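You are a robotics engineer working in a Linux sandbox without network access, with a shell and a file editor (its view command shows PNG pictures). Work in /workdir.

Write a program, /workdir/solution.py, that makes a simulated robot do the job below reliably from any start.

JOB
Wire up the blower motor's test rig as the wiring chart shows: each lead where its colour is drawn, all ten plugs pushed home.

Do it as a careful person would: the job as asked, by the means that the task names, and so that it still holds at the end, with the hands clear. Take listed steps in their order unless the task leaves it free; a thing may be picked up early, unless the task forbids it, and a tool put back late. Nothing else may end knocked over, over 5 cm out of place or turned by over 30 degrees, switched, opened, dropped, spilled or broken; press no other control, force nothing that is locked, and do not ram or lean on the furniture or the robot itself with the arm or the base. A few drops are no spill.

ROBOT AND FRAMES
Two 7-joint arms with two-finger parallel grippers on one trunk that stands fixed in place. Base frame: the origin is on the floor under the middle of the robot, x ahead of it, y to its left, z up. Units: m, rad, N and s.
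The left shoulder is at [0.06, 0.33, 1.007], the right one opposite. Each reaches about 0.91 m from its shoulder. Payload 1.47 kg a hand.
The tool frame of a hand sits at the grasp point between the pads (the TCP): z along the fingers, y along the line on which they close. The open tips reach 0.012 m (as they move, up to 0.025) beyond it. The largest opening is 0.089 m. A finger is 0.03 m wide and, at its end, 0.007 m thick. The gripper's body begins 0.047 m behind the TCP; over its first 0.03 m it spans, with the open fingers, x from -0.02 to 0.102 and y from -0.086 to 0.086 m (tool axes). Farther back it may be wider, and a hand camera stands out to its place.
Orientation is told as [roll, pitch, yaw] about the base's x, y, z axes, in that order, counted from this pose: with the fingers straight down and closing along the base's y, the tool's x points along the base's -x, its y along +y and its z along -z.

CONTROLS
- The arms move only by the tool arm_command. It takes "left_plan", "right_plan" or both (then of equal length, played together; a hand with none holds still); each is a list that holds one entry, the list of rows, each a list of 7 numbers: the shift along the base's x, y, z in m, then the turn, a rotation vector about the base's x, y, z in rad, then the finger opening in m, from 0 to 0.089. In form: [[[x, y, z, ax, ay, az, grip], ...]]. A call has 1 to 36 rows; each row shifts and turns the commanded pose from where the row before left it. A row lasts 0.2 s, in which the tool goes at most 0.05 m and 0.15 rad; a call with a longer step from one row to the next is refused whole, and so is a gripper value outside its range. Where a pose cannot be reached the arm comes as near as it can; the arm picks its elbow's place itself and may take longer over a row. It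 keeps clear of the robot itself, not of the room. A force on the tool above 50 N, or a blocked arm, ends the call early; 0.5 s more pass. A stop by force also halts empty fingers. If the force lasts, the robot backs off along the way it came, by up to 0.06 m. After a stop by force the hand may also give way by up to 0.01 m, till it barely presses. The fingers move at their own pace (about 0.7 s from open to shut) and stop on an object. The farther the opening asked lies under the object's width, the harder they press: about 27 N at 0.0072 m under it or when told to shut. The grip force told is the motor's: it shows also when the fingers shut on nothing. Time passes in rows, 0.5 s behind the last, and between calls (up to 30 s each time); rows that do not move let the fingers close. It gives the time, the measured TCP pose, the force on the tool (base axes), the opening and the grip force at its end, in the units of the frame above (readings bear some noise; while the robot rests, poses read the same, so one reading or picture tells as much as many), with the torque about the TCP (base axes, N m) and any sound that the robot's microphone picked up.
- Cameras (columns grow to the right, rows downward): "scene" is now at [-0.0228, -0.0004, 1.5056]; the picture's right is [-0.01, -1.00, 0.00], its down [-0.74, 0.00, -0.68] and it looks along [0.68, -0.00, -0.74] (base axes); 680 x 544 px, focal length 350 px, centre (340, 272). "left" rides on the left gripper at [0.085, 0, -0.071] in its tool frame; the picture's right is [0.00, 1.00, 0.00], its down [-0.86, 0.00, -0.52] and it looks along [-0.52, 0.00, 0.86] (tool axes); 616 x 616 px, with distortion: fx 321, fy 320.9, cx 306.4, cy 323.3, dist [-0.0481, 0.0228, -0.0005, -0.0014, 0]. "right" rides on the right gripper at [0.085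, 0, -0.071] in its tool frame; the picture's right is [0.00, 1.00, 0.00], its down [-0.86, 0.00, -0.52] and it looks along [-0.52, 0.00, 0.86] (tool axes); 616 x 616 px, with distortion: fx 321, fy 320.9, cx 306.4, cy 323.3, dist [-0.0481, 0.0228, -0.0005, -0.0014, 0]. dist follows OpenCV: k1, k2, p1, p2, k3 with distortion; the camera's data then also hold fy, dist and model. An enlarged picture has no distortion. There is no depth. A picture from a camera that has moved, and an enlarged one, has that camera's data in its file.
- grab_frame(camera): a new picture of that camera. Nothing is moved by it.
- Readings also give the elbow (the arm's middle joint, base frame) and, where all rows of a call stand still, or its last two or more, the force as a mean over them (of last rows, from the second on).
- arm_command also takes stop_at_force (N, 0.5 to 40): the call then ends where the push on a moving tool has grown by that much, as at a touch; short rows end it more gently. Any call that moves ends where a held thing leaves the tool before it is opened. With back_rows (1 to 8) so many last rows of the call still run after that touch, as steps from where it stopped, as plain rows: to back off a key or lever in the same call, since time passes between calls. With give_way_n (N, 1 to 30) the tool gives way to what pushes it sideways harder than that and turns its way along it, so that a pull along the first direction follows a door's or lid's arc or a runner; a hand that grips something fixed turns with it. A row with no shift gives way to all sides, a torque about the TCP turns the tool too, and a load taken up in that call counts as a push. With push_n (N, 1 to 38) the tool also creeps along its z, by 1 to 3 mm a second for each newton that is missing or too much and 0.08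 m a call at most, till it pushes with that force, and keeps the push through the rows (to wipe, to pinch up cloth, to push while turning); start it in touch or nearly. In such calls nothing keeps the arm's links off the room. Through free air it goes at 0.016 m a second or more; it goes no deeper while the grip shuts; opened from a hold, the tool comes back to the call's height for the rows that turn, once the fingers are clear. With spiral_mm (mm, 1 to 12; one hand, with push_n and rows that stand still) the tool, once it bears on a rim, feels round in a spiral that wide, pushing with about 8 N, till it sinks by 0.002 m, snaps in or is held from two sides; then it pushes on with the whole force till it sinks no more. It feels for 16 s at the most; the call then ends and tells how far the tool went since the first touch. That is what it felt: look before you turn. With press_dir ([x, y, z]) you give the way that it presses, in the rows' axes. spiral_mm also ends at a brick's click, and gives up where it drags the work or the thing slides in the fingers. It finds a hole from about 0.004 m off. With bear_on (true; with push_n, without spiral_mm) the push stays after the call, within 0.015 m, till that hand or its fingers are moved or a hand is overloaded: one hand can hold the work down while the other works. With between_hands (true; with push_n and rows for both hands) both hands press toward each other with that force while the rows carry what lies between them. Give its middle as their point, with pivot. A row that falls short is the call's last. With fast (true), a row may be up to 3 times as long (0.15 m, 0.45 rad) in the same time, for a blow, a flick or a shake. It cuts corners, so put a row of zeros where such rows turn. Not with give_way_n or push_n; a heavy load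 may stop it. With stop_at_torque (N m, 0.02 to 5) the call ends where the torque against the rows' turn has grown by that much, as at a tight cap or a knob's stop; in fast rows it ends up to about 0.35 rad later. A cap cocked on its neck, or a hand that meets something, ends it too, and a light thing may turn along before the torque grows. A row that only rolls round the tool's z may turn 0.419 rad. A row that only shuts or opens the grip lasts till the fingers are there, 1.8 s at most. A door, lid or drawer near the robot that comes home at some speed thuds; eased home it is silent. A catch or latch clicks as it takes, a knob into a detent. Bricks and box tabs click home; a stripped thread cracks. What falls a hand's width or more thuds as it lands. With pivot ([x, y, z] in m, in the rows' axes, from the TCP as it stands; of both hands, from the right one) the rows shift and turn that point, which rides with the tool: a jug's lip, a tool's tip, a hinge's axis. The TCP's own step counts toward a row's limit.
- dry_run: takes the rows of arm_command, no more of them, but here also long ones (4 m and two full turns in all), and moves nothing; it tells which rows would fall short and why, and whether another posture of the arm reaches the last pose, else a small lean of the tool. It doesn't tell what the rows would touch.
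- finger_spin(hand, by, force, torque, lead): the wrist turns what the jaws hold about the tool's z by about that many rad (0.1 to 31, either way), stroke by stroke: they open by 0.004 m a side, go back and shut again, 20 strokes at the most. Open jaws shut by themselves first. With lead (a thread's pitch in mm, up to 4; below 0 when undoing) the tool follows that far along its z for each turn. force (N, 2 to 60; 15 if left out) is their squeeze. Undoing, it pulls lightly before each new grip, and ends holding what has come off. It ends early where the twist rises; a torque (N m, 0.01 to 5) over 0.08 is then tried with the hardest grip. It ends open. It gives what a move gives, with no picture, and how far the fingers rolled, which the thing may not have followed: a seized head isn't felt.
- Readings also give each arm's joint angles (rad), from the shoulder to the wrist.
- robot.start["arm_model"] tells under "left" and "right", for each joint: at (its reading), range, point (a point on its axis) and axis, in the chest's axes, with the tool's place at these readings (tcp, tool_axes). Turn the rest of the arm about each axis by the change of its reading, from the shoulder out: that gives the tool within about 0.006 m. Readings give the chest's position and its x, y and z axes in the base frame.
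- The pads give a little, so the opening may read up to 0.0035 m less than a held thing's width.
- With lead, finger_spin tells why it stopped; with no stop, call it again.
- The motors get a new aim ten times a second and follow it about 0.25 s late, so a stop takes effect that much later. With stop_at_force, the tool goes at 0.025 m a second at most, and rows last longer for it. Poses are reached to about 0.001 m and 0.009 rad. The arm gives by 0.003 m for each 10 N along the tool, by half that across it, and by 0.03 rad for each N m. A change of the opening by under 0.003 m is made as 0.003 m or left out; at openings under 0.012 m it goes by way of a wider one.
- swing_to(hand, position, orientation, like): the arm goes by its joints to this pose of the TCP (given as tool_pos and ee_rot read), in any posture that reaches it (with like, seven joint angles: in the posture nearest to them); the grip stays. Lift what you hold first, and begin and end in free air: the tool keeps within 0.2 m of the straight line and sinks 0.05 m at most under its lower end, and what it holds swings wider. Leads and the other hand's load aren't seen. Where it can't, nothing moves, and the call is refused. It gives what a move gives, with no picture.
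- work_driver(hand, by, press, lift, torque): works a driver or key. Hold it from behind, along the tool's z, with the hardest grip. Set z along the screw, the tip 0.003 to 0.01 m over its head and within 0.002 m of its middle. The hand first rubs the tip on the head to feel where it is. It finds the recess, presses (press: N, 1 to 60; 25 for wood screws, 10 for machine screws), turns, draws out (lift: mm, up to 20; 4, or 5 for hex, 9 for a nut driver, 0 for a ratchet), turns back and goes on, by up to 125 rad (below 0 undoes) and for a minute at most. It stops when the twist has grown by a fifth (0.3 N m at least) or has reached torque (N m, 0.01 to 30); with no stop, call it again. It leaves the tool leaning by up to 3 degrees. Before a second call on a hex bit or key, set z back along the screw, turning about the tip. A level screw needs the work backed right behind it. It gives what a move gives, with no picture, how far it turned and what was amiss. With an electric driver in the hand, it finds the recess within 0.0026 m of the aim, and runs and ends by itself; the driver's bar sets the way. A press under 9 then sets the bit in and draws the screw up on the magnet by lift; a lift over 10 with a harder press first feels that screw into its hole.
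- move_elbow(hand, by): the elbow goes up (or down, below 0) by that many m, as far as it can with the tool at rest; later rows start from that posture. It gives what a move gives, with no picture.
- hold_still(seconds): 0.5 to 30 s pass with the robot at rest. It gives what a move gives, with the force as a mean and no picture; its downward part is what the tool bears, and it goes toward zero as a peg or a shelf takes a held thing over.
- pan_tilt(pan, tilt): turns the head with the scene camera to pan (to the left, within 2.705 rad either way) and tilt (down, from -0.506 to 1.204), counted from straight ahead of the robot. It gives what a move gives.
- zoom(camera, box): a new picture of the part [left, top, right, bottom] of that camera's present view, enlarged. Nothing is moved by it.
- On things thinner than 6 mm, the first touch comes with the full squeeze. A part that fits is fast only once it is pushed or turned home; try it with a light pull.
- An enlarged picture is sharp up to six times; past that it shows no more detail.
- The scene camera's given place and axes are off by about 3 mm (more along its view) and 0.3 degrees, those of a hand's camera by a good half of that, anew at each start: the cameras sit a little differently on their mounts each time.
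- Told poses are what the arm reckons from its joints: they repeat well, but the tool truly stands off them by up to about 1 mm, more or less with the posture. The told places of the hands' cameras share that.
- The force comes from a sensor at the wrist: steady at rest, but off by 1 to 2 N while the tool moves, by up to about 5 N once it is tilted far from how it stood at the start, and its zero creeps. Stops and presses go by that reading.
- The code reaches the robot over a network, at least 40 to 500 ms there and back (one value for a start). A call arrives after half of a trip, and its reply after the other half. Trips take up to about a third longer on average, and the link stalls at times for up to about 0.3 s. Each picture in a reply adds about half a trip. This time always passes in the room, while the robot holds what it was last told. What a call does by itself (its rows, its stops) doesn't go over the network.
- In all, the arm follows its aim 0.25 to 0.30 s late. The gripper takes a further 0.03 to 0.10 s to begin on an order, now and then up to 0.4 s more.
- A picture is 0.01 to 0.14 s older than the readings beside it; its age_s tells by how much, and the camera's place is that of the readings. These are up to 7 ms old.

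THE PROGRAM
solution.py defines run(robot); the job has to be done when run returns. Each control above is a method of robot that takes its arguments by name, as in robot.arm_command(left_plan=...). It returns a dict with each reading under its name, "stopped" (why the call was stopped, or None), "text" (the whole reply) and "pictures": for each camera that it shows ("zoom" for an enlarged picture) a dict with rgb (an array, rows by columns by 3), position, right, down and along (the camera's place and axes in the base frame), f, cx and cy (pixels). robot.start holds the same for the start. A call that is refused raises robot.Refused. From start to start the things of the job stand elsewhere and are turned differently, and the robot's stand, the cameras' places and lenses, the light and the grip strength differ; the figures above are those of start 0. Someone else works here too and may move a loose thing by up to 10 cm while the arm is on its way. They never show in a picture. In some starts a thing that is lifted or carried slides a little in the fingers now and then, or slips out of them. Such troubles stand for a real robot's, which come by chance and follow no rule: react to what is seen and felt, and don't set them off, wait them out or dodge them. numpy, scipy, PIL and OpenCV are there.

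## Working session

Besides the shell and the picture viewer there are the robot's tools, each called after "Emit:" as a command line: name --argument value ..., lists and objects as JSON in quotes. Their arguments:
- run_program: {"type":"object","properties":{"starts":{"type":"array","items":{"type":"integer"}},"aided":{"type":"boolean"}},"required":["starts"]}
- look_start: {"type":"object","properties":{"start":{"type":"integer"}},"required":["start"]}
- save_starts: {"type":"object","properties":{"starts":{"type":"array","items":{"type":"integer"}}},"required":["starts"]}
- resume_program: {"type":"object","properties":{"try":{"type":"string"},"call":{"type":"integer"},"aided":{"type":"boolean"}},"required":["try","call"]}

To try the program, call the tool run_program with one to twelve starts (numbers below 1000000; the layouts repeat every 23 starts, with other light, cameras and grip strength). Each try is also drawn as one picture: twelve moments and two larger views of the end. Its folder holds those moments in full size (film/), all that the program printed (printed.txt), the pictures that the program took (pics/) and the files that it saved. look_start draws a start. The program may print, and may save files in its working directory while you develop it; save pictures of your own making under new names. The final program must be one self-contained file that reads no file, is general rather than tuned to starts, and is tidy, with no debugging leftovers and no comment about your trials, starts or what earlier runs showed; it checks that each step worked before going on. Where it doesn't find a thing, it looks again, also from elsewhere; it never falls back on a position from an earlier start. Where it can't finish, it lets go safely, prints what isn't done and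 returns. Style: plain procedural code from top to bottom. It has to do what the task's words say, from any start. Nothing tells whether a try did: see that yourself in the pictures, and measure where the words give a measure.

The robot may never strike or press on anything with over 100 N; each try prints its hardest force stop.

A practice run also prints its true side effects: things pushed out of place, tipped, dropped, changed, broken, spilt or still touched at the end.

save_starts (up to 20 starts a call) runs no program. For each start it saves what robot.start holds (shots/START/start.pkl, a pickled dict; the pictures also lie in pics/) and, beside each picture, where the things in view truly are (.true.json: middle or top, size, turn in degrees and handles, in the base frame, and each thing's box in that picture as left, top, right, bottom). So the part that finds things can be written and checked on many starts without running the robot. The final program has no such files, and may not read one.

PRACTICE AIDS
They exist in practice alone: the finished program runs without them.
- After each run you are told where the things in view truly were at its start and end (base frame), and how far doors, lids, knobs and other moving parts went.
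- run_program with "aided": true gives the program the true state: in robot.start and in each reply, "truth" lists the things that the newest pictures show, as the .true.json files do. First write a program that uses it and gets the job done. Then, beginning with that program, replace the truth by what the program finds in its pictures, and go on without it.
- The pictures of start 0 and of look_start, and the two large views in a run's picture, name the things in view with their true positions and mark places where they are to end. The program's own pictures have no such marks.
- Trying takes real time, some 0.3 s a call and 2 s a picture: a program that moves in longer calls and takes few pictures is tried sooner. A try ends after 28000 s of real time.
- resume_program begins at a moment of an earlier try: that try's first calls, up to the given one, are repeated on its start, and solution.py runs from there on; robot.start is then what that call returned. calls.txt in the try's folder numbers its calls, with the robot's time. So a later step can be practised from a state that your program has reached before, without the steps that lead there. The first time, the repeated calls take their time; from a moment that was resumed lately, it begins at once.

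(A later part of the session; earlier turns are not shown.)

```bash
cd /workdir; cat src/e_act.py
```

```text
# ---------------------------------------------------------------- taking, shifting and seating a plug

def close_views(job, grip, middle):
    """Three views of the place of a grip. The hand ends straight over it."""
    hand, (place, axes) = grip["hand"], drawn_back(grip["pose"], 0.10)
    steps = [turn(Z, grip["yaw"]) @ [ahead, side, 0.0] for ahead in (0.05, 0.0) for side in (0.06, -0.06)]
    aside = min(((place + step, axes) for step in steps),
                key=lambda pose: hits_rig(job, hand, pose, 0.03) + max(stretch(hand, pose), 0.69))
    views = []
    for poses in (way_in(job, grip)[:-1] + [aside], [(place, axes)], [drawn_back(grip["pose"], 0.065)]):
        move(job, hand, poses, grip["opening"])
        views.append(hand_view(job, hand, middle))
    return views


def let_go(job, hand, opening=0.024):
    set_grip(job, hand, opening)
    move(job, hand, [drawn_back(pose_of(job, hand), 0.07)], opening)


def take(job, grip, width):
    """Comes down on a grip and shuts the fingers; True if they hold a thing of that width, flat or on its edge."""
    hand, pose, opening = grip["hand"], grip["pose"], grip["opening"]
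    if Rotation.from_matrix(pose_of(job, hand)[1] @ pose[1].T).magnitude() > 30 * DEG:
        move(job, hand, [drawn_back(pose_of(job, hand), 0.035), *way_in(job, grip)], opening)
    if move(job, hand, [drawn_back(pose, 0.065)], opening):
        if not (move(job, hand, [drawn_back(pose, 0.012)], opening, guard=4.0)
                and move(job, hand, [pose], opening, step=0.002, guard=4.0)):
            move(job, hand, [drawn_back(pose_of(job, hand), 0.001)], opening)
        there = length(pose_of(job, hand)[0] - pose[0]) < 0.007 - grip["floor"] / 2
        if there and width - 0.0035 < set_grip(job, hand, 0.0) < 1.5 * width:
            return True
    let_go(job, hand, opening)
    return False


def holds(job, hand):
    return job["now"][hand + "_finger_gap"] > 0.0015


def carry(job, hand, poses, pulls):
    """Takes a held plug through the poses, with so many light pulls where its lead catches; True if it came through."""
    return all(any(holds(job, hand) and play(job, hand, rows_through(pose_of(job, hand), [pose], 0.0, 0.045, 0.13),
                                             stop_at_force=GUARD) for _ in range(pulls)) for pose in poses)


def put_down(job, hand):
    """Lowers what the hand holds onto the bench, clear of the boxes and of the edge, and lets go."""
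    rig = job["rig"][hand]
    place, axes = pose_of(job, hand)
    if holds(job, hand):
        _, y, height = to_rig(rig, place)
        move(job, hand, [(from_rig(rig, [CARRY_LANE - 0.02, y, min(height, 0.12)]), axes)], 0.0, guard=GUARD)
        low = np.r_[pose_of(job, hand)[0][:2], rig["bench"] + FINGER_REACH + 0.006]
        move(job, hand, [(low, axes)], 0.0, guard=GUARD)
    let_go(job, hand)


def shift(job, clutter, grip, thing, plug):
    """Moves a plug, held by itself or by its cable, to where it can be gripped squarely; True if that was done."""
    hand, poses = grip["hand"], shift_poses(job, clutter, grip, thing, plug)
    if poses is None or not take(job, grip, 2 * (CABLE_RADIUS if "behind" in thing else BODY_HALF_WIDTH)):
        return False
    if move(job, hand, poses[:2], 0.0, guard=GUARD):
        move(job, hand, poses[2:], 0.0, guard=GUARD)
        let_go(job, hand, grip["opening"])
        return True
    put_down(job, hand)
    return False


def check_hold(job, hand, colour, expected):
    """The hold as the hand's camera shows it now, or None if the picture doesn't tell."""
    return measure_hold(zoom(job, hand, HOLD_WINDOW), colour, expected)


def feed(job, hand, hold, socket):
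    """Feeds the pin into a socket in short steps until it snaps home. Gives way to side forces; wiggles if it jams."""
    entry, axis = socket_place(job["rig"][hand], socket), heading(job["rig"][hand]["yaw"])
    tip = hold["offset"] + hold["turn"][0] * (BODY_HALF_LENGTH + PIN_LENGTH)
    rest = call(job, "hold_still", seconds=0.6)
    heard, wiggles, way = len(job["sounds"]), list(WIGGLE), None
    for _ in range(40):
        place, axes = pose_of(job, hand)
        force, torque = (np.subtract(job["now"][hand + name], rest[hand + name])
                         for name in ("_contact_force", "_ft_torque"))
        inside = (place + axes @ tip - entry) @ turn(Z, job["rig"][hand]["yaw"])
        depth, push = inside[0], -force @ axis
        if "snap" in job["sounds"][heard:]:
            job["seated"].add(socket)
            job["aims"][hand].append(np.clip(inside[1:], -0.0025, 0.0025))
            play(job, hand, [[*map(float, force * COMPLIANCE), 0.0, 0.0, 0.0, 0.0]])
            return "home"
        if not holds(job, hand) or (push > 14.0 and depth < 0.004):
            return "missed"
        if depth > PIN_LENGTH + 0.005 or (push > 23.0 and not wiggles):
            break
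        lever = entry + axis * max(depth, 0.0) / 2 - place
        sideways = force + axis * push
        step = np.clip(sideways * COMPLIANCE, -0.0015, 0.0015)
        if push > 23.0:
            way = way or (1.0 if sideways[2] > 0 else -1.0)
            rise, veer = wiggles.pop(0)
            spin = way * rise * np.cross(axis, Z) + veer * Z
        else:
            moment = torque - np.cross(lever, force)
            moment -= axis * (moment @ axis)
            spin = np.clip(0.12 * np.sign(moment) * np.maximum(np.abs(moment) - 0.03, 0.0), -0.02, 0.02)
            step += axis * (0.0025 if length(sideways) < 4.0 else 0.0008)
        play(job, hand, [[*map(float, step - np.cross(spin, lever)), *map(float, spin), 0.0]] + [[0.0] * 7] * 2)
    return "stuck"


def draw_out(job, hand, hold, socket, roll):
    """Draws the pin straight back until it is free of the socket. The first move also takes the load off the arm."""
    axis, free = heading(job["rig"][hand]["yaw"]), socket_pose(job, hand, hold, socket, roll, 0.006)[0]
    for _ in range(2):
        place, axes = pose_of(job, hand)
        move(job, hand, [(place + axis * ((free - place) @ axis), axes)], 0.0, step=0.004)


def insert(job, hand, hold, socket, roll, searched):
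    """Tries the held plug in a socket, at each of the searched spots round the aim; True once it is home."""
    if hits_rig(job, hand, socket_pose(job, hand, hold, socket, roll, -PIN_LENGTH + 0.002), 0.012):
        return False
    for aside in np.mean(job["aims"][hand], 0) + searched:
        if not move(job, hand, [socket_pose(job, hand, hold, socket, roll, 0.004, aside)], 0.0, guard=GUARD):
            return False
        outcome = feed(job, hand, hold, socket)
        if outcome == "home":
            return True
        draw_out(job, hand, hold, socket, roll)
        if outcome == "stuck" or not holds(job, hand):
            return False
    return False


def seat(job, grip, plug, goal):
    """Takes a plug from the bench and pushes it home in a socket; True if it snapped in."""
    hand, colour, socket, roll = grip["hand"], plug["colour"], goal["socket"], grip["roll"]
    if not take(job, grip, 2 * BODY_HALF_WIDTH):
        return False
    place, axes = pose_of(job, hand)
    expected = dict(grip["hold"], offset=axes.T @ (plug["place"] - place) * [1, 0, 1])
    lifted = move(job, hand, [drawn_back((place, axes), 0.02)], 0.0, guard=GUARD)
    hold = check_hold(job, hand, colour, expected) or expected
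    poses, over = [drawn_back((place, axes), 0.06), *route(job, hand, plug, hold, goal)], CARRY_HEIGHT - SOCKET_HEIGHT
    for searched in (SEARCH[:1], SEARCH):
        if not (lifted and carry(job, hand, poses, len(open_sockets(job, colour)))):
            break
        hold = check_hold(job, hand, colour, expected) or hold
        if not move(job, hand, [socket_pose(job, hand, hold, socket, roll, 0.025, (0.0, over))], 0.0, guard=GUARD):
            break
        if insert(job, hand, hold, socket, roll, searched):
            let_go(job, hand)
            return True
        poses = [socket_pose(job, hand, hold, socket, roll, 0.025, (0.0, over)), checking_pose(job, hand, hold, socket)]
    put_down(job, hand)
    job["in doubt"] = True
    return False


# ---------------------------------------------------------------- checking the sockets

def standing_out(view, rig, socket, colour):
    """How far a plug of this colour stands out of a socket, by where its wide body ends; None if there is none."""
    behind, across = np.arange(0.0, 0.06, 0.0005), SOCKET_ROW[socket] + np.arange(-0.011, 0.011, 0.0005)
    labels = labels_at(view, from_rig(rig, lattice(-behind, across, [SOCKET_HEIGHT])))
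    shown = (labels != UNSEEN).all(1)
    widths = (labels[shown] == COLOURS.index(colour)).sum(1) * 0.0005
    if len(widths) < 40 or np.median(widths[:6]) < 0.0105:
        return None
    return behind[shown][run_length(widths[:-1] > 0.82 * np.median(widths[:6]))] - 2 * BODY_HALF_LENGTH


def push_home(job, hand, socket, gap):
    """Grips a plug that stands out of its socket and pushes it in."""
    roll = socket_roll(job, hand, USUAL_HOLD, socket)
    pose = socket_pose(job, hand, USUAL_HOLD, socket, roll, gap - PIN_LENGTH)
    grip = {"hand": hand, "pose": pose, "opening": 0.022, "yaw": 0.0, "floor": DEEP}
    if take(job, grip, 2 * BODY_HALF_WIDTH):
        feed(job, hand, USUAL_HOLD, socket)
        let_go(job, hand)


def check_sockets(job):
    """Looks at all sockets from above, keeps as seated only the plugs that are home, and pushes in the others."""
    job["sounds"], job["in doubt"] = "", False
    for hand in HANDS:
        rig, gaps = job["rig"][hand], {}
        for socket in range(len(SOCKET_ROW)):
            place = socket_place(rig, socket)
            if SIDE[hand] * place[1] > 0:
                pose = (place + [-0.07, SIDE[hand] * 0.04, 0.12], attitude(SIDE[hand] * 90 * DEG))
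                move(job, hand, [pose], 0.024)
                gaps[socket] = standing_out(hand_view(job, hand, place), rig, socket, job["chart"][socket])
        usual = np.median([0.0] + [gap for gap in gaps.values() if gap is not None])
        job["seated"] -= set(gaps)
        job["seated"] |= {socket for socket, gap in gaps.items() if gap is not None and gap < usual + 0.0035}
        for socket, gap in gaps.items():
            if gap is not None and socket not in job["seated"]:
                push_home(job, hand, socket, gap - usual)
        park(job, hand)


# ---------------------------------------------------------------- the job

def find_plugs(job, view, colour):
    """The loose plugs of a lead; a guess stands in for one that doesn't show."""
    wanted = len(open_sockets(job, colour))
    plugs = sorted((plug for plug in loose_plugs(view) if plug["colour"] == colour), key=lambda plug: -plug["area"])
    if len(plugs) < wanted:
        known = [socket_place(job["rig"]["scene"], socket) for socket in job["seated"]
                 if job["chart"][socket] == colour] + [plug["place"] for plug in plugs]
        plugs += filter(None, [cable_end(view, colour, known[0] if known else None)])
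    return plugs[:wanted]


def leeway(job, view, clutter, colour):
    """How far out along the bench a lead has a well placed plug. With little, wired leads would soon hang over it."""
    places = [plug["place"] for plug in find_plugs(job, view, colour)
              if drawbacks(job, clutter, colour, open_sockets(job, colour), [plug["place"]], plug["yaw"])[0] < 0.06]
    return np.clip(max((abs(to_rig(job["rig"]["scene"], place)[1]) for place in places), default=0.0), 0.25, 0.4)


def ways_at(job, view, clutter, colour):
    """The ways to go on with a lead: a hand seats a plug, or shifts it by itself or by its cable.

    Their rank puts a half-wired lead first, then those that lie under no loose lead, and seating before shifting.
    Next come leads that have or cover one with little leeway, and of a twisted pair, the ends that lie on top.
    """
    sockets = open_sockets(job, colour)
    loose = [other for other in COLOURS if other != colour and len(open_sockets(job, other)) > 1]
    under = {other: crossings(view, other, colour) for other in loose}
    over = {other: crossings(view, colour, other) for other in loose}
    load = sum(bool(under[other] and not over[other]) for other in loose)
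    slack = min(leeway(job, view, clutter, lead) for lead in (colour, *filter(over.get, loose)))
    goals = {hand: best_goal(job, clutter, hand, colour) for hand in HANDS}
    for plug, hand in product(find_plugs(job, view, colour), HANDS):
        way = {"hand": hand, "plug": plug, "thing": plug, "goal": None}
        to_under, to_over = (min((length(place - plug["place"]) for places in kind.values() for place in places),
                                 default=1.0) for kind in (under, over))
        cost = (drawbacks(job, clutter, colour, sockets, [plug["place"]], plug["yaw"])[0]
                + 0.05 * ("area" not in plug) + 0.1 * (to_under < to_over) + slack)
        if goals[hand] is not None:
            yield dict(way, goal=goals[hand], rank=(len(sockets), load, cost + goals[hand]["cost"]))
        for thing in (plug, *cable_spots(view, plug)[1::4]):
            detour = 1.0 + thing.get("behind", 0.0) - 0.05 * SIDE[hand] * thing["place"][1]
            yield dict(way, thing=thing, rank=(len(sockets), load, cost + detour))


def same_way(way, other):
    return (way["hand"] == other["hand"] and (way["goal"] is None) == (other["goal"] is None)
            and length(way["thing"]["place"] - other["thing"]["place"]) < 0.015)


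def approach(job, view, clutter, colours, failed):
    """The best way at one of these leads for which there is a grip and which has not failed before, or None."""
    ways = [way for colour in colours for way in ways_at(job, view, clutter, colour)
            if not any(same_way(way, other) for other in failed[colour])]
    for way in sorted(ways, key=lambda way: way["rank"]):
        grip = (seating_grip(job, way["hand"], way["plug"], way["goal"]) if way["goal"]
                else shifting_grip(job, way["hand"], way["thing"]))
        if grip is not None:
            return dict(way, grip=grip)
    return None


def work_on(job, view, clutter, way):
    """Looks closely, chooses the grip anew, and seats or shifts the plug; True if that worked."""
    hand, plug, thing = way["hand"], way["plug"], way["thing"]
    views = close_views(job, way["grip"], thing["place"])
    cloud = lead_cloud(views)
    things = [refine_spot(cloud, spot) for spot in cable_spots(view, plug)
              if abs(spot["behind"] - thing.get("behind", 0.0)) < 0.07]
    if thing is plug:
        plug = refine_plug(views, plug)
        if plug is None:
            return False
        things.insert(0, plug)
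    if way["goal"]:
        grip = seating_grip(job, hand, plug, way["goal"], cloud)
        return grip is not None and seat(job, grip, plug, way["goal"])
    for thing in filter(None, things):
        grip = shifting_grip(job, hand, thing, cloud)
        if grip is not None:
            return shift(job, clutter, grip, thing, plug)
    return False


def wire_leads(job):
    """Works on the leads until all plugs are seated, or no way at them is left."""
    goes, failed = dict.fromkeys(COLOURS, 14), {colour: [] for colour in COLOURS}
    while True:
        if job["in doubt"] or "pop" in job["sounds"]:
            check_sockets(job)
        colours = [colour for colour in COLOURS if open_sockets(job, colour) and goes[colour]]
        if not colours:
            return
        view = bench_view(job)
        clutter = bench_cloud(view, job["rig"]["scene"], [job["chart"][socket] for socket in job["seated"]
                                                          if not open_sockets(job, job["chart"][socket])])
        way = approach(job, view, clutter, colours, failed)
        if way is None:
            return
        colour = way["plug"]["colour"]
        goes[colour] -= 1
        failed[colour] = [] if work_on(job, view, clutter, way) else failed[colour] + [way]
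        park(job, way["hand"])


def run(robot):
    job = {"robot": robot, "now": dict(robot.start), "sounds": "", "rig": {}, "seated": set(), "in doubt": False,
           "aims": {hand: [np.zeros(2)] for hand in HANDS},
           "bias": {camera: np.zeros(3) for camera in ("scene", *HANDS)}}
    for hand in HANDS:
        if not swing(job, hand):
            park(job, hand)
    if not (survey(job) and calibrate(job)):
        print("Not done: the rig or its chart was not found, so nothing is wired.")
        return
    for _ in range(3):
        wire_leads(job)
        check_sockets(job)
        if len(job["seated"]) == len(SOCKET_ROW):
            break
    missing = [f"{colour} plug in socket {socket + 1}" for socket, colour in enumerate(job["chart"])
               if socket not in job["seated"]]
    print("Not done: " + ", ".join(missing) if missing else "All ten plugs are home.")
```

```bash
cd /workdir; cat src/d_plan.py
```

```text
# ---------------------------------------------------------------- choosing a grip

def hits_rig(job, hand, pose, opening):
    """Whether the hand would come within 3 mm of a box or of a seated plug."""
    across, levels = np.arange(-RIG_HALF_WIDTH, RIG_HALF_WIDTH + 0.002, 0.004), np.linspace(0, BOX_HEIGHT, 21)
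    parts = [lattice([0.0], across, levels), lattice([0.015], across, np.arange(BOX_HEIGHT, TALLEST_PART, 0.01)),
             lattice(np.arange(0, BOX_DEPTH, 0.005), [-RIG_HALF_WIDTH, RIG_HALF_WIDTH], levels)]
    sides = np.array([-BODY_HALF_WIDTH, BODY_HALF_WIDTH])
    parts += [lattice(np.arange(-0.045, 0, 0.005), SOCKET_ROW[socket] + sides, SOCKET_HEIGHT + sides)
              for socket in job["seated"]]
    points = from_rig(job["rig"][hand], np.concatenate([part.reshape(-1, 3) for part in parts]))
    x, y, z = ((points - pose[0]) @ pose[1]).T
    behind = [-FINGER_REACH, 0.015, 0.035, 0.065, 0.09]
    half_x = np.interp(-z, behind, [0.015, 0.015, 0.02, 0.02, 0.04])
    half_y = np.interp(-z, behind, [0.007, 0.014, 0.036, 0.048, 0.055]) + opening / 2
    gripper = (z < FINGER_REACH + 0.003) & (np.abs(x) < half_x + 0.003) & (np.abs(y) < half_y + 0.003)
    camera = (z < -0.044) & (x > 0) & (x < 0.11) & (np.abs(y) < 0.03)
    return bool((gripper | camera).any())


def hits_lead(cloud, thing, grip):
    """Whether a lead lies across the thing, or where the fingers would come down and shut."""
    place, axes = grip["pose"]
    x, y, z = ((cloud[:, :3] + np.outer(cloud[:, 3], Z) - place) @ axes).T
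    swept = (np.abs(x) < 0.0155) & (np.abs(y) < grip["opening"] / 2 + 0.0075) & (z < FINGER_REACH)
    aside = np.abs((cloud[:, :3] - thing["place"]) @ heading(thing["yaw"] + np.pi / 2))
    itself = (cloud[:, 4] == COLOURS.index(thing["colour"])) & (aside < (0.007 if "behind" in thing else 0.011))
    return (swept & ~itself).sum() > 20


def make_grip(job, hand, thing, twist=0.0, lean=0.0, tilt=0.0, setback=0.0, floor=DEEP):
    """A way to take a plug or a cable: the hand's pose, its lowest corner so high over the bench, and the opening.

    Twist turns the hand off the thing's direction, lean rolls it about that direction, tilt leans it back.
    """
    yaw = wrap(thing["yaw"] + twist)
    axes = turn(Z, yaw) @ turn(X, lean) @ attitude(0.0, -tilt - thing["pitch"] * np.sign(np.cos(twist)))
    opening = (0.014 if "behind" in thing else 0.02) + 0.03 * abs(np.sin(twist))
    place = thing["place"] - setback * heading(thing["yaw"]) - (FINGER_REACH - 0.007) * axes[:, 2]
    corners = lattice([-0.015, 0.015], [-opening / 2 - 0.007, opening / 2 + 0.007], [FINGER_REACH]).reshape(-1, 3)
    rise = max(0.0, job["rig"][hand]["bench"] + floor - (place + corners @ axes.T)[:, 2].min())
    pose = drawn_back((place, axes), -rise / axes[2, 2])
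    hold = {"offset": axes.T @ (thing["place"] - pose[0]) * [1, 0, 1], "turn": turn(Y, np.pi - tilt)}
    return {"hand": hand, "pose": pose, "opening": opening, "yaw": yaw, "floor": floor, "hold": hold}


def way_in(job, grip):
    """Poses from where the hand is to high over a grip. The wrist turns the way on which it has no end stop."""
    (place, axes), high = pose_of(job, grip["hand"]), drawn_back(grip["pose"], 0.10)
    yaw = bearing(-axes[:, 0])
    if abs(yaw - grip["yaw"]) < 150 * DEG:
        return [high]
    return [((place + high[0]) / 2 + 0.03 * Z, attitude((yaw + grip["yaw"]) / 2)), high]


def first_workable(job, grips, thing, cloud):
    """The first of the grips to which the hand can come without touching anything, and go on from there, or None."""
    dry_runs = 0
    for grip in grips:
        hand, pose = grip["hand"], grip["pose"]
        if (dry_runs < 8 and overturn(hand, pose[0], grip["yaw"]) < 0 and stretch(hand, pose) < 0.72
                and not hits_rig(job, hand, pose, grip["opening"]) and not hits_lead(cloud, thing, grip)):
            dry_runs += 1
            if reachable(job, hand, [*way_in(job, grip), pose, *grip.get("onward", ())]):
                return grip
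    return None


def holding_pose(hold, place, axes):
    """The tool's pose that gives a held plug this place and these axes."""
    tool = axes @ hold["turn"]
    return place - tool @ hold["offset"], tool


def socket_pose(job, hand, hold, socket, roll, gap, aside=(0.0, 0.0)):
    """The tool's pose with the held plug square to a socket and its pin's tip so far before the face."""
    rig = job["rig"][hand]
    local = [-gap - PIN_LENGTH - BODY_HALF_LENGTH, SOCKET_ROW[socket] + aside[0], SOCKET_HEIGHT + aside[1]]
    return holding_pose(hold, from_rig(rig, local), plug_axes(rig["yaw"], 0.0, roll))


def socket_roll(job, hand, hold, socket):
    """The least roll with which a hand reaches a socket, or None."""
    for roll in -SIDE[hand] * ROLLS:
        pose = socket_pose(job, hand, hold, socket, roll, -PIN_LENGTH)
        if stretch(hand, pose) < 0.694:
            return None if hits_rig(job, hand, pose, 0.02) else roll
    return None


def carrying_pose(job, hand, hold, local, yaw=0.0, pitch=0.0):
    """The tool's pose that holds a plug at a place in the rig's frame, rolled no more than the reach calls for."""
    place = from_rig(job["rig"][hand], local)
    poses = [holding_pose(hold, place, plug_axes(yaw, pitch, -SIDE[hand] * roll)) for roll in ROLLS]
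    return min(poses, key=lambda pose: max(stretch(hand, pose), 0.67))


def open_sockets(job, colour):
    return [socket for socket, drawn in enumerate(job["chart"]) if drawn == colour and socket not in job["seated"]]


def checking_pose(job, hand, hold, socket):
    return carrying_pose(job, hand, hold, [CHECK_LANE, SOCKET_ROW[socket], CARRY_HEIGHT], 0.0, -10 * DEG)


def route(job, hand, plug, hold, goal):
    """The tool's poses from over a plug to where the hold is checked before its socket.

    A lead's first plug is lifted until the lead hangs free of all others. Its second plug is then let down on the
    landing spot, and the cable is laid from there to the socket.
    """
    (x, y, _), last = to_rig(job["rig"][hand], plug["place"]), checking_pose(job, hand, hold, goal["socket"])
    if goal["landing"] is None:
        yaw = SIDE[hand] * np.clip(SIDE[hand] * plug["yaw"], 0.0, 75 * DEG)
        return [carrying_pose(job, hand, hold, [min(x, CARRY_LANE), y, CARRY_HEIGHT], yaw), last]
    drawn_out = np.clip(y + 0.12 * np.sin(plug["yaw"]), 0.1 - WORK_HALF_WIDTH, WORK_HALF_WIDTH - 0.1)
    poses = [carrying_pose(job, hand, hold, local, 0.0, HANG_PITCH)
             for local in ([CARRY_LANE, drawn_out, HANG_HEIGHT], [*goal["landing"], HANG_HEIGHT])]
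    touch = np.array([*goal["landing"], TOUCH_HEIGHT])
    end = np.array([min(touch[0], CARRY_LANE), SOCKET_ROW[goal["socket"]], CARRY_HEIGHT])
    return poses + [carrying_pose(job, hand, hold, touch + (end - touch) * share, 0.0, HANG_PITCH * (1 - share[2]))
                    for share in ((0, 0, 0), (0.3, 0.45, 0.25), (0.7, 0.8, 0.6))] + [last]


def seating_grip(job, hand, plug, goal, cloud=NO_CLOUD):
    """The squarest grip with which a hand can take a plug all the way into a socket, or None."""
    ways = []
    for floor, setback, twist, lean in product((DEEP, SHALLOW), (0.007, 0.011), (0, 10, -10, 20, -20), (0, 8, -8)):
        if lean and (floor == SHALLOW or abs(twist) > 10):
            continue
        grip = make_grip(job, hand, plug, twist * DEG, lean * DEG, TILT[floor], setback, floor)
        grip["roll"] = socket_roll(job, hand, grip["hold"], goal["socket"])
        if grip["roll"] is not None:
            grip["onward"] = [drawn_back(grip["pose"], 0.06), *route(job, hand, plug, grip["hold"], goal),
                              socket_pose(job, hand, grip["hold"], goal["socket"], grip["roll"], -PIN_LENGTH)]
            ways.append((abs(twist) + 1.5 * abs(lean) + 3000 * floor + 3000 * setback, grip))
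    return first_workable(job, [grip for _, grip in sorted(ways, key=lambda way: way[0])], plug, cloud)


def shifting_grip(job, hand, thing, cloud=NO_CLOUD):
    """A grip, either way round, that is good enough to move a plug or a cable on the bench, or None."""
    styles = [(0, 0.0, 0.0007)] if "behind" in thing else [
        (lean, setback, floor) for lean, floor in ((0, DEEP), (0, SHALLOW), (11, DEEP), (-11, DEEP))
        for setback in (0.003, 0.012, -0.008, 0.019, -0.017)]
    ways = [(abs(twist) + 2 * abs(lean) + 1000 * abs(setback) + 3000 * floor + reverse / 18,
             (reverse + twist) * DEG, lean * DEG, 0.0, setback, floor)
            for reverse, twist, (lean, setback, floor) in product((0, 180), (0, 20, -20), styles)]
    return first_workable(job, (make_grip(job, hand, thing, *way) for _, *way in sorted(ways)), thing, cloud)


def drawbacks(job, clutter, colour, sockets, places, yaw):
    """How badly places suit a plug that is to be gripped squarely for one of the sockets: for room, and for reach."""
    rig, places = job["rig"]["scene"], np.asarray(places)
    body = places[:, None] + np.outer([-0.03, -0.01, 0.005, 0.02], heading(yaw))
    crowding = np.maximum(0.04 - free_room(clutter, body, colour).min(1), 0)
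    x, y, _ = to_rig(rig, places).T
    margin = max(0.07, 0.03 + 0.1 * np.cos(yaw) * (len(sockets) > 1))  # a loose lead could slide off the bench
    cornered = (np.maximum(np.minimum(x + 0.075, RIG_HALF_WIDTH + 0.1 - np.abs(y)), 0)
                + 0.5 * np.maximum(margin - rig["apron"] - x, 0))
    overreach = [np.maximum(stretch(hand, holding_pose(USUAL_HOLD, places, plug_axes(yaw))) - 0.665, 0)
                 + 0.08 * np.maximum(overturn(hand, places, yaw) + 15 * DEG, 0)
                 for hand in HANDS if any(socket_roll(job, hand, USUAL_HOLD, socket) is not None for socket in sockets)]
    return crowding + cornered + np.min(overreach or [1.0], 0)


def landings(job, clutter, hand, socket):
    """Spots over which a hand can let a lead's second plug down while it takes the first to a socket, with costs."""
    rig, colour = job["rig"]["scene"], job["chart"][socket]
    other = next(other for other in open_sockets(job, colour) if other != socket)
    for side, span in product((1, -1), np.arange(0.13, 0.26, 0.015)):
        spots = lattice(np.arange(-0.175, -0.08, 0.01), [SOCKET_ROW[socket] + side * span], [BODY_HALF_WIDTH])
        yaw = side * np.interp(span, [0.13, 0.26], [30, 65]) * DEG
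        costs = drawbacks(job, clutter, colour, [other], from_rig(rig, spots), yaw) + 0.08 * abs(span - 0.2)
        costs += 0.025 * (side * (SOCKET_ROW[other] - SOCKET_ROW[socket]) < 0)
        for cost, spot in zip(costs, spots[:, :2] + LANDING_LAG * [1, side]):
            if stretch(hand, carrying_pose(job, hand, USUAL_HOLD, [*spot, HANG_HEIGHT], 0.0, HANG_PITCH)) < 0.69:
                yield cost, spot


def best_goal(job, clutter, hand, colour):
    """The socket to which a hand had best take a plug, and where the other plug lands if it is loose; or None."""
    goals, sockets = [], open_sockets(job, colour)
    for socket in sockets:
        roll = socket_roll(job, hand, USUAL_HOLD, socket)
        if roll is not None:
            goals += [{"socket": socket, "landing": spot, "cost": cost + 0.06 * roll ** 2}
                      for cost, spot in (landings(job, clutter, hand, socket) if len(sockets) > 1 else [(0.0, None)])]
    return min(goals, key=lambda goal: goal["cost"], default=None)


def shift_poses(job, clutter, grip, thing, plug):
    """The tool's poses that bring a plug to where it suits best, or None.

    The plug goes along stiffly if it is held by itself or close behind; else it trails.
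    """
    rig, hand, behind = job["rig"]["scene"], grip["hand"], thing.get("behind", 0.0)
    start, sockets = to_rig(rig, thing["place"]), open_sockets(job, plug["colour"])
    spots = lattice(np.arange(-0.175, -0.05, 0.015), start[1] + np.arange(-0.3, 0.3, 0.015), [start[2]])
    spots = spots[(length(spots - start) > 0.025) & (np.abs(spots[..., 1]) < WORK_HALF_WIDTH - 0.1)]
    for socket in job["seated"]:
        if job["chart"][socket] == plug["colour"]:
            spots = spots[length(spots - [-0.06, SOCKET_ROW[socket], SOCKET_HEIGHT]) < LEAD_LENGTH - 0.08 - behind]
    spots, ways = from_rig(rig, spots), []
    for most in (90, 70, 40, 10) if behind < 0.07 else (180,):
        swivel = np.clip(plug["yaw"], -most * DEG, most * DEG) - plug["yaw"]
        if behind < 0.07:
            places = spots + turn(Z, swivel) @ (plug["place"] - thing["place"])
        else:
            drawn = np.minimum(length(plug["place"] - thing["place"]) / length(plug["place"] - spots), 1.0)
            places = spots + (plug["place"] - spots) * drawn[:, None]
        travel = spots - thing["place"]
        pushing = np.maximum(-travel @ heading(thing["yaw"]), 0) if behind < 0.07 else 0.0
        costs = (drawbacks(job, clutter, plug["colour"], sockets, places, plug["yaw"] + swivel) + 0.05 * length(travel)
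                 + 0.1 * pushing + 0.008 * abs(swivel) + 0.03 * (length(places - plug["place"]) < 0.025))
        ways += [(cost, swivel, *spot) for cost, spot in zip(costs, spots)]
    dry_runs = 0
    for _, swivel, *spot in sorted(ways):
        down = (spot + turn(Z, swivel) @ (grip["pose"][0] - thing["place"]) + 0.001 * Z,
                turn(Z, swivel) @ grip["pose"][1])
        poses = [drawn_back(grip["pose"], 0.055), (down[0] + 0.055 * Z, down[1]), down]
        if (dry_runs < 20 and overturn(hand, down[0], grip["yaw"] + swivel) < 0 and stretch(hand, down) < 0.70
                and not hits_rig(job, hand, down, grip["opening"])):
            dry_runs += 1
            if reachable(job, hand, [*way_in(job, grip), *poses]):
                return poses
    return None
```

```bash
cd /workdir; cat src/b_see.py src/b2_plug.py
```

```text
# ---------------------------------------------------------------- seeing the bench

def hue_labels(tint, least_chroma=0.15):
    """Index in COLOURS of each pixel of a white-balanced picture; BARE where it has no clear hue."""
    hue, saturation, value = cv2.split(cv2.cvtColor(tint.astype(np.float32), cv2.COLOR_RGB2HSV))
    vivid = (saturation > 0.26) & (saturation * value > least_chroma)
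    labels = np.full(hue.shape, BARE, np.uint8)
    for index, (middle, reach) in enumerate(((355, 25), (50, 25), (132, 38), (220, 32))):
        labels[vivid & (np.abs((hue - middle + 180) % 360 - 180) < reach)] = index
    return labels


def plan_view(picture, corner, size, cell, rig, lowest_row=None):
    """The picture laid flat on the bench, with a colour label for each cell."""
    corner = np.array([corner[0], corner[1], rig["bench"]])
    points = corner + lattice(np.arange(0, size[0], cell), np.arange(0, size[1], cell), [0.0])
    rgb, usable = resample(picture, points)
    eye = np.asarray(picture["position"], float)
    view = {"eye": eye, "corner": corner, "cell": cell}
    if lowest_row is not None:
        usable &= project(picture, points)[..., 1] < lowest_row
    if "origin" in rig:
        local, local_eye = to_rig(rig, points), to_rig(rig, eye)
        share = np.clip(local[..., 0] / np.maximum(local[..., 0] - local_eye[0], 1e-3), 0, 1)
        across_face = local[..., 1] + share * (local_eye[1] - local[..., 1])
        behind = np.minimum(np.abs(across_face), np.abs(local[..., 1])) < RIG_HALF_WIDTH + 0.008
        usable &= ~(behind & (local[..., 0] > -0.005))
        usable &= (local[..., 0] > -rig["apron"]) & (np.abs(local[..., 1]) < WORK_HALF_WIDTH)
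    white = np.median(rgb[usable], 0) if usable.any() else np.ones(3)
    tint = cv2.GaussianBlur(rgb / np.maximum(white, 1.0).astype(np.float32), (0, 0), 0.7)
    labels = hue_labels(tint)
    grey = tint.mean(-1)
    span = int(0.045 / cell) | 1
    ground = cv2.morphologyEx(np.where(labels == BARE, grey, 0), cv2.MORPH_CLOSE, np.ones((span, span)))
    shade = grey / np.maximum(cv2.blur(ground, (span // 2, span // 2)), 0.2)
    coloured = cv2.dilate(np.uint8(labels != BARE), disc(int(0.003 / cell) | 1)) > 0
    labels[(shade < 0.62) & ~coloured] = COLOURS.index("black")
    labels[~usable] = UNSEEN
    return dict(view, labels=labels, tint=tint)


def cells_of(view, points):
    """Where points at any height appear in a plan view, as (row, column)."""
    points = np.asarray(points, float)
    eye = view["eye"]
    stretch = (view["corner"][2] - eye[2]) / (points[..., 2:] - eye[2])
    return (eye[:2] + (points[..., :2] - eye[:2]) * stretch - view["corner"][:2]) / view["cell"]


def point_of(view, cells, height):
    """The points so high over the bench that appear at cells of a plan view."""
    flat = view["corner"] + np.insert(np.asarray(cells, float), 2, 0.0, axis=-1) * view["cell"]
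    return flat + (view["eye"] - flat) * np.expand_dims(height, -1) / (view["eye"][2] - view["corner"][2])


def labels_at(view, points):
    cells = np.round(cells_of(view, points)).astype(int)
    limit = np.array(view["labels"].shape) - 1
    kept = np.clip(cells, 0, limit)
    return np.where((kept == cells).all(-1), view["labels"][kept[..., 0], kept[..., 1]], UNSEEN)


def to_rig(rig, points):
    """Base frame to the rig's: origin on the bench under the middle of the socket row, x into the boxes."""
    return (np.asarray(points, float) - rig["origin"]) @ turn(Z, rig["yaw"])


def from_rig(rig, points):
    return rig["origin"] + np.asarray(points, float) @ turn(Z, rig["yaw"]).T


def socket_place(rig, socket):
    return from_rig(rig, [0.0, SOCKET_ROW[socket], SOCKET_HEIGHT])


def find_rig(view):
    """Rough place of the rig, from the foot of the yellow ammeter in its middle, and the bench's depth before it."""
    cell = view["cell"]
    for meter in blobs(opened(view["labels"] == COLOURS.index("yellow"), int(0.025 / cell)), 0.004 / cell ** 2):
        rows, columns = np.nonzero(meter)
        foot = columns[rows < rows.min() + 0.02 / cell]
        if abs(np.ptp(foot) * cell - 0.117) > 0.015:
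            continue
        middle = (foot.min() + foot.max()) / 2
        face = rows[np.abs(columns - middle) < 0.03 / cell].min()
        strip = np.median(view["tint"][:face, int(middle - 0.2 / cell):int(middle + 0.2 / cell)], axis=1)
        off_bench = np.nonzero((np.ptp(strip, axis=-1) > 0.16 * strip.max(-1))[:int(face - 0.18 / cell)])[0]
        edge = off_bench.max() if len(off_bench) else 0
        origin = point_of(view, (face, middle), 0.0)
        return {"origin": origin, "yaw": 0.0, "bench": origin[2], "apron": (face - edge) * cell - 0.004}
    return None


def read_chart(picture):
    """The colours of the chart's ten terminal dots from left to right, or None."""
    rgb = cv2.GaussianBlur(picture["rgb"].astype(np.float32), (0, 0), 0.8)
    tint = rgb / np.maximum(cv2.morphologyEx(rgb, cv2.MORPH_CLOSE, np.ones((27, 27))), 1.0)
    for size in (7, 9, 11, 5):
        _, _, stats, centres = cv2.connectedComponentsWithStats(np.uint8(opened(tint.min(-1) < 0.6, size)))
        width, height = stats[:, cv2.CC_STAT_WIDTH], stats[:, cv2.CC_STAT_HEIGHT]
        spots = np.round(centres[(width < 3 * size) & (np.abs(width - height) < 0.5 * width)]).astype(int)
        spots = spots[np.argsort(spots[:, 0])]
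        for row in spots[:, 1]:
            dots = spots[np.abs(spots[:, 1] - row) < size]
            inks = tint[None, dots[:, 1], dots[:, 0]]
            chart = ["black" if ink.max() < 0.45 else (*COLOURS, None)[label]
                     for ink, label in zip(inks[0], hue_labels(inks)[0])]
            if len(chart) == len(SOCKET_ROW) and all(chart.count(colour) == 2 for colour in COLOURS):
                return chart
    return None


def ring_centre(picture, rig, socket, reach):
    """Pixel place of a socket: the spot near its expected place about which the box's face is most nearly round."""
    cell, radius = 0.0005, 22
    steps = np.arange(-int(reach / cell) - radius, int(reach / cell) + radius + 1)
    middle = np.array([0.0, SOCKET_ROW[socket], SOCKET_HEIGHT])
    patch, shown = resample(picture, from_rig(rig, middle + lattice([0.0], steps * cell, steps * cell)))
    if not shown.all():
        return None
    span = np.arange(-radius, radius + 1)
    band = np.hypot(*np.meshgrid(span, span)) // 1.5
    inside = np.float32(band < radius // 1.5)
    overall = (cv2.filter2D(patch, -1, inside) ** 2).sum(-1) / inside.sum()
    total = cv2.filter2D((patch ** 2).sum(-1), -1, inside) - overall
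    round_part = sum((cv2.filter2D(patch, -1, np.float32(band == k)) ** 2).sum(-1) / (band == k).sum()
                     for k in range(int(radius // 1.5))) - overall
    score = (round_part / np.maximum(total, 1.0))[radius:-radius, radius:-radius]
    i, j = np.unravel_index(np.argmax(score[1:-1, 1:-1]), (len(score) - 2,) * 2)
    near = score[i:i + 3, j:j + 3]
    if near[1, 1] < 0.6 or near[1, 1] < near.max():
        return None
    offset = [0.0] + [k + 1 + radius + steps[0] + 0.5 * (a - c) / min(a - 2 * b + c, -1e-6)
                      for k, (a, b, c) in ((i, near[:, 1]), (j, near[1]))]
    return project(picture, from_rig(rig, middle + cell * np.array(offset)))


def fit_rig(pictures, rig):
    """The rig's place as one hand's camera sees it, from the sockets in several pictures, or None."""
    for reach in (0.014, 0.005):
        sightings = [(picture, socket, ring_centre(picture, rig, socket, reach))
                     for picture in pictures for socket in range(len(SOCKET_ROW))
                     if abs(socket_place(rig, socket)[1] - picture["position"][1]) < 0.175]
        sightings = [sighting for sighting in sightings if sighting[2] is not None]
        if len(sightings) < 10:
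            return None

        def misses(pose):
            trial = {"origin": pose[:3], "yaw": pose[3]}
            return np.concatenate([project(picture, socket_place(trial, socket)) - seen
                                   for picture, socket, seen in sightings])

        fit = least_squares(misses, [*rig["origin"], rig["yaw"]], loss="soft_l1", f_scale=0.5, x_scale=0.001)
        rig = dict(rig, origin=fit.x[:3], yaw=fit.x[3], bench=fit.x[2])
    return rig if np.median(np.abs(fit.fun)) < 1.0 else None


def loose_plugs(view):
    """The plugs that lie on the bench: thick spots of a lead, pointing away from their cable."""
    cell, found = view["cell"], []
    for index, colour in enumerate(COLOURS):
        own = view["labels"] == index
        joined = cv2.morphologyEx(own.astype(np.uint8), cv2.MORPH_CLOSE, disc(int(0.006 / cell) | 1))
        for body in blobs(opened(joined, int(0.011 / cell) | 1), 1.6e-4 / cell ** 2):
            cells = np.argwhere(body)
            middle = cells.mean(0)
            around = np.argwhere(own & ~(cv2.dilate(body.astype(np.uint8), disc(3)) > 0)) - middle
            distance = length(around) * cell
            behind = around @ around[(distance > 0.028) & (distance < 0.055)].sum(0) >= 0
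            stub = around[(distance > 0.017) & (distance < 0.036) & behind]
            if len(stub) * cell ** 2 < 2e-5 or len(cells) * cell ** 2 > 1e-3:
                continue
            tail = stub.mean(0)
            found.append({"colour": colour, "place": point_of(view, middle, BODY_HALF_WIDTH), "pitch": 0.0,
                          "yaw": np.arctan2(-tail[1], -tail[0]), "area": len(cells) * cell ** 2})
    return found


def crossings(view, upper, lower):
    """The places where one lead lies across another, which then shows in pieces that end at it."""
    over, under = (np.uint8(view["labels"] == COLOURS.index(colour)) for colour in (upper, lower))
    _, index = cv2.connectedComponents(cv2.dilate(under, disc(5 if lower == "black" else 1)) & (1 - over), None, 4)
    pieces = [np.argwhere((index == k) & (under > 0)) for k in np.unique(index[cv2.dilate(over, disc(9)) > 0]) if k]
    places = []
    for piece, other in combinations([piece for piece in pieces if len(piece) > 100], 2):
        gaps, nearest = cKDTree(other).query(piece)
        places.append(point_of(view, (piece[np.argmin(gaps)] + other[nearest[np.argmin(gaps)]]) / 2, CABLE_RADIUS))
    return places


def bench_cloud(view, rig, wired):
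    """Points on all leads in the head camera's view, with the loops of the wired ones in the air. As in lead_cloud."""
    cloud = [NO_CLOUD]
    for index, colour in enumerate(COLOURS):
        cells = 2 * np.argwhere(opened(view["labels"] == index, 3)[::2, ::2])
        heights = np.interp(to_rig(rig, point_of(view, cells, 0.0))[:, 0], [-0.14, -0.01], [0.015, SOCKET_HEIGHT])
        points = point_of(view, cells, heights if colour in wired else CABLE_RADIUS)
        cloud.append(np.c_[points, np.full((len(points), 2), [CABLE_RADIUS, index])])
    return np.concatenate(cloud)


def free_room(cloud, points, ignored=None):
    """Level distance from points to the nearest lead, but for one colour."""
    others = cloud[cloud[:, 4] != (COLOURS.index(ignored) if ignored else -1), :2]
    return np.minimum(cKDTree(others).query(points[..., :2])[0], 0.1)


def cable_end(view, colour, known):
    """A guess at a plug that doesn't show as one: at the point of its cable farthest from the lead's known end."""
    parts = blobs(view["labels"] == COLOURS.index(colour), 1.5e-4 / view["cell"] ** 2)
    if not parts:
        return None
    points = point_of(view, np.argwhere(np.any(parts, 0)), BODY_HALF_WIDTH)
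    end = points[np.argmax(length(points - (points[0] if known is None else known)))]
    place = points[length(points - end) < 0.03].mean(0)
    return {"colour": colour, "place": place, "pitch": 0.0, "yaw": bearing(end - place)}


def cable_spots(view, plug):
    """Follows the cable from a plug on: spots on it, with how far behind the plug they are."""
    points = point_of(view, np.argwhere(view["labels"] == COLOURS.index(plug["colour"])), CABLE_RADIUS)
    spots, place, yaw, hidden = [], plug["place"] - 0.015 * heading(plug["yaw"]), plug["yaw"], 0
    for behind in np.arange(0.03, LEAD_LENGTH - 0.04, 0.015):
        ahead = place - 0.015 * heading(yaw)
        near = points[length(points - ahead) < 0.010]
        hidden = hidden + 1 if len(near) < 8 else 0
        if hidden > 2:
            break
        place, yaw = (ahead, yaw) if hidden else (near.mean(0), bearing(place - near.mean(0)))
        if not hidden and behind > 0.04:
            spots.append({"colour": plug["colour"], "place": place, "yaw": yaw, "pitch": 0.0, "behind": behind})
    return spots


# ---------------------------------------------------------------- seeing from near by

def plug_axes(yaw, pitch=0.0, roll=0.0):
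    """Columns: the way the pin points, the plug's left, its up. Pitch lifts the pin."""
    return turn(Z, yaw) @ turn(Y, -pitch) @ turn(X, roll)


def plug_outline(view, place, yaw, pitch, bloat):
    """Corner points, in a plan view's cells, of a plug's rounded body and of the sleeve behind it."""
    signs = lattice([-1, 1], [-1, 1], [-1, 1]).reshape(-1, 1, 3)
    half = np.array([BODY_HALF_LENGTH, BODY_HALF_WIDTH, BODY_HALF_WIDTH]) + bloat
    body = (signs * (half - 0.001 * (1 - np.eye(3)))).reshape(-1, 3)
    ring = np.stack([np.zeros(8), np.cos(np.arange(8) * np.pi / 4), np.sin(np.arange(8) * np.pi / 4)], -1)
    sleeve = np.concatenate([ring * (0.0042 + bloat) - X * 0.015, ring * (0.0027 + bloat) - X * 0.025])
    axes = plug_axes(yaw, pitch)
    return [cells_of(view, place + part @ axes.T) for part in (body, sleeve)]


def paint(parts, corner, size):
    canvas = np.zeros((size, size), np.uint8)
    for part in parts:
        cv2.fillConvexPoly(canvas, cv2.convexHull(np.int32((part - corner)[:, ::-1] * 16)), 1, shift=4)
    return canvas


def fit_plug(views, plug):
    """Fits a plug's pose to its colour in several plan views. Adds which share of it is seen, and which is bare."""
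    own, size, patches = COLOURS.index(plug["colour"]), 200, []
    for view in views:
        corner = np.round(cells_of(view, plug["place"])).astype(int) - size // 2
        padded = np.pad(view["labels"], size, constant_values=UNSEEN)
        start = np.clip(corner + size, 0, np.array(padded.shape) - size)
        labels = padded[start[0]:start[0] + size, start[1]:start[1] + size]
        weight = cv2.GaussianBlur(np.float32(labels == own) - np.float32(labels == BARE), (0, 0), 1.2)
        patches.append((view, corner, labels, weight))
    bench = views[0]["corner"][2]
    unit = np.array([0.001, 0.001, 0.001, 3 * DEG, 3 * DEG, 0.0003])
    ray = np.mean([view["eye"] for view in views], 0) - plug["place"]

    def pose(values):
        x, y, rise, yaw, pitch, bloat = values * unit
        return plug["place"] + np.array([x, y, 0.0]) + ray * rise / ray[2], plug["yaw"] + yaw, pitch, bloat

    def cost(values):
        place, yaw, pitch, bloat = pose(values)
        sunk = max(0.0, bench + BODY_HALF_WIDTH + BODY_HALF_LENGTH * abs(np.sin(pitch)) - place[2] - 0.001)
        score = sum((paint(plug_outline(view, place, yaw, pitch, bloat), corner, size) * weight).sum()
                    for view, corner, _, weight in patches)
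        return -score / len(views) + 20 * (sunk / 0.001) ** 2 + values[4] ** 2 + 5 * max(0.0, abs(values[5]) - 2) ** 2

    values = np.zeros(6)
    for spread in (3.0, 1.5):
        simplex = values + spread * np.vstack([np.zeros(6), np.eye(6)])
        values = minimize(cost, values, method="Nelder-Mead",
                          options={"initial_simplex": simplex, "xatol": 0.1, "fatol": 1.0, "maxfev": 300}).x
    place, yaw, pitch, _ = pose(values)
    shares = []
    for view, corner, labels, _ in patches:
        inside = labels[paint(plug_outline(view, place, yaw, pitch, -0.001), corner, size) > 0]
        shares.append(np.bincount(inside, minlength=UNSEEN + 1) / max(1, len(inside)))
    shares = np.array(shares)
    if abs(pitch) < 5 * DEG:
        pitch = 0.0
        if place[2] < bench + BODY_HALF_WIDTH + 0.003:
            place = place + ray * (bench + BODY_HALF_WIDTH - place[2]) / ray[2]
    return dict(plug, place=place, yaw=wrap(yaw), pitch=pitch, seen=shares[:, own].mean(), bare=shares[:, BARE].max())


def lead_cloud(views):
    """Points on the leads, at the heights at which the views agree best. Rows: x, y, z, radius, colour."""
    levels = np.r_[CABLE_RADIUS, np.arange(0.0075, 0.056, 0.0025)]
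    cloud = [NO_CLOUD]
    for view, index in product(views, range(len(COLOURS))):
        own = opened(view["labels"] == index, 5)
        cells = np.argwhere(own[::2, ::2])
        points = point_of(view, 2 * cells[:, None], levels)
        seen = np.stack([labels_at(other, points) for other in views if other is not view])
        agreement, where = np.zeros((*own[::2, ::2].shape, 1 + len(levels)), np.float32), tuple(cells.T)
        agreement[where] = np.c_[np.ones(len(cells)), (seen == index).sum(0) - (seen == BARE).sum(0)]
        agreement = cv2.blur(agreement, (11, 11))[where]
        best = np.argmax(agreement[:, 1:] / agreement[:, :1] - 10 * levels + 0.1 * (levels == levels[0]), axis=1)
        radius = np.where(opened(own, 19)[::2, ::2][where], BODY_HALF_WIDTH, CABLE_RADIUS)
        rows = np.c_[point_of(view, 2 * cells, np.maximum(levels[best], radius)), radius, np.full(len(cells), index)]
        cloud.append(rows[(seen[:, np.arange(len(cells)), best] != BARE).all(0)])
    for plug in loose_plugs(views[1]):
        pin = lattice(BODY_HALF_LENGTH + np.arange(0, PIN_LENGTH, 0.0005), np.linspace(-0.002, 0.002, 7), [0.0])
        pin = plug["place"] + pin.reshape(-1, 3) @ turn(Z, plug["yaw"]).T
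        cloud.append(np.c_[pin, np.full((len(pin), 2), [0.002, COLOURS.index(plug["colour"])])])
    return np.concatenate(cloud)


def refine_plug(views, plug):
    """A plug's pose from close views, or None if it is no longer about where it was."""
    sightings = [seen for view in views[::-1] for seen in loose_plugs(view)
                 if seen["colour"] == plug["colour"] and length(seen["place"] - plug["place"]) < 0.025]
    best = max((fit_plug(views, start) for start in (*sightings[:1], plug)), key=lambda fit: fit["seen"] - fit["bare"])
    return best if best["seen"] > 0.45 and best["bare"] < 0.25 else None


def refine_spot(cloud, spot):
    """A spot on a cable as the close views show it, or None."""
    points = cloud[(cloud[:, 4] == COLOURS.index(spot["colour"])) & (cloud[:, 3] == CABLE_RADIUS), :3]
    distance = length(points[:, :2] - spot["place"][:2])
    if not len(points) or distance.min() > 0.02:
        return None
    place = points[np.argmin(distance)]
    for _ in range(2):
        near = points[length(points[:, :2] - place[:2]) < 0.015]
        place = np.r_[near[:, :2].mean(0), np.median(near[:, 2])]
    spread, ways = np.linalg.eigh((near - place)[:, :2].T @ (near - place)[:, :2] / len(near))
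    if len(near) < 200 or spread[0] > 0.0024 ** 2:
        return None
    return dict(spot, place=place, yaw=bearing(ways[:, 1] * np.sign(ways[:, 1] @ heading(spot["yaw"])[:2])))


def run_length(share):
    """How many of the first entries of a profile are high, if it is taken as one step from 1 to 0."""
    return int(np.argmax(np.cumsum(np.r_[0.0, share - 0.5])))


def measure_hold(picture, colour, hold):
    """Where the plug sits between the fingers, from an enlarged picture of the hand's own camera, or None.

    The rows of the body's two ends and of the pin's tip give its place and pitch in the plane of the fingers.
    """
    tcp, axes = picture["tool"]
    marks = np.array([[0.0143, 0, 0.0056], [-0.0144, 0, -0.0053], [0.032, 0, 0.0012]])

    def mark_pixels(change, side=0.0):
        frame = hold["turn"].T @ turn(Y, -change[2])
        return project(picture, tcp + (hold["offset"] + [change[0], side, change[1]] + marks @ frame.T) @ axes.T)

    (column, front), (_, rear), _ = np.round(mark_pixels(np.zeros(3))).astype(int)
    per_mm = abs(mark_pixels(np.zeros(3), 0.001)[0, 0] - mark_pixels(np.zeros(3))[0, 0])
    rgb = cv2.GaussianBlur(picture["rgb"].astype(np.float32), (0, 0), 1.2)
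    tint = rgb / np.maximum(np.median(rgb[:40], (0, 1)), 1.0)
    labels, grey = hue_labels(tint, 0.15 if colour == "black" else 0.07), tint.mean(-1)
    own = (labels == BARE) & (grey < 0.55) if colour == "black" else labels == COLOURS.index(colour)
    middle, half = (front + rear) // 2, int(9 * per_mm)
    if not 0 < middle < len(rgb) - 20 * per_mm or not 14 * per_mm < column < rgb.shape[1] - 14 * per_mm:
        return None
    lower = np.minimum(grey[middle:], 0.7)
    columns = np.arange(column - int(4.5 * per_mm), column + int(4.5 * per_mm))
    column = min(columns, key=lambda c: np.abs(lower[:, c - half:c] - lower[:, c + half:c:-1]).mean())

    def strip(near, far, side):
        return column + side * np.arange(int(near * per_mm), int(far * per_mm))

    front = middle + run_length(own[middle:, np.r_[strip(2.6, 4.0, 1), strip(2.6, 4.0, -1)]].mean(1)) - 0.5
    rear = middle - min(run_length(own[middle::-1, strip(4.1, 4.9, side)].mean(1)) for side in (1, -1)) + 0.5
    beyond = tint[int(front + 0.5 * per_mm):int(front + 10 * per_mm)]
    if len(beyond) < 5 * per_mm:
        return None
    sides = [beyond[:, strip(2.3, 3.0, side)].mean(1, keepdims=True) for side in (-1, 1)]
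    across = np.arange(-int(1.9 * per_mm), int(1.9 * per_mm) + 1)
    pin = beyond[:, column + across]
    unlike_pin, unlike_ground = (((pin - other) ** 2).sum((1, 2))
                                 for other in (pin[:int(per_mm)].mean(0), (sides[0] + sides[1]) / 2))
    likeness = unlike_ground / np.maximum(unlike_ground + unlike_pin, 1e-6)
    shown = run_length(likeness)
    tip = int(front + 0.5 * per_mm) + shown - 0.5
    if np.abs(likeness - (np.arange(len(likeness)) < shown)).mean() > 0.2 or shown < 1.5 * per_mm:
        return None

    def misses(change):
        front_miss, rear_miss, tip_miss = mark_pixels(change)[:, 1] - [front, rear, tip]
        return np.r_[front_miss / 1.5, rear_miss / 1.5, (tip_miss - front_miss) / 2.5,
                     change / [0.004, 0.002, 8 * DEG]]

    fit = least_squares(misses, np.zeros(3), x_scale=[0.001, 0.001, 0.05])
    if fit.cost > 12:
        return None
    side = (column - mark_pixels(fit.x)[0, 0]) / per_mm * 0.001
    return dict(hold, offset=hold["offset"] + [fit.x[0], side, fit.x[1]], turn=turn(Y, fit.x[2]) @ hold["turn"])
```

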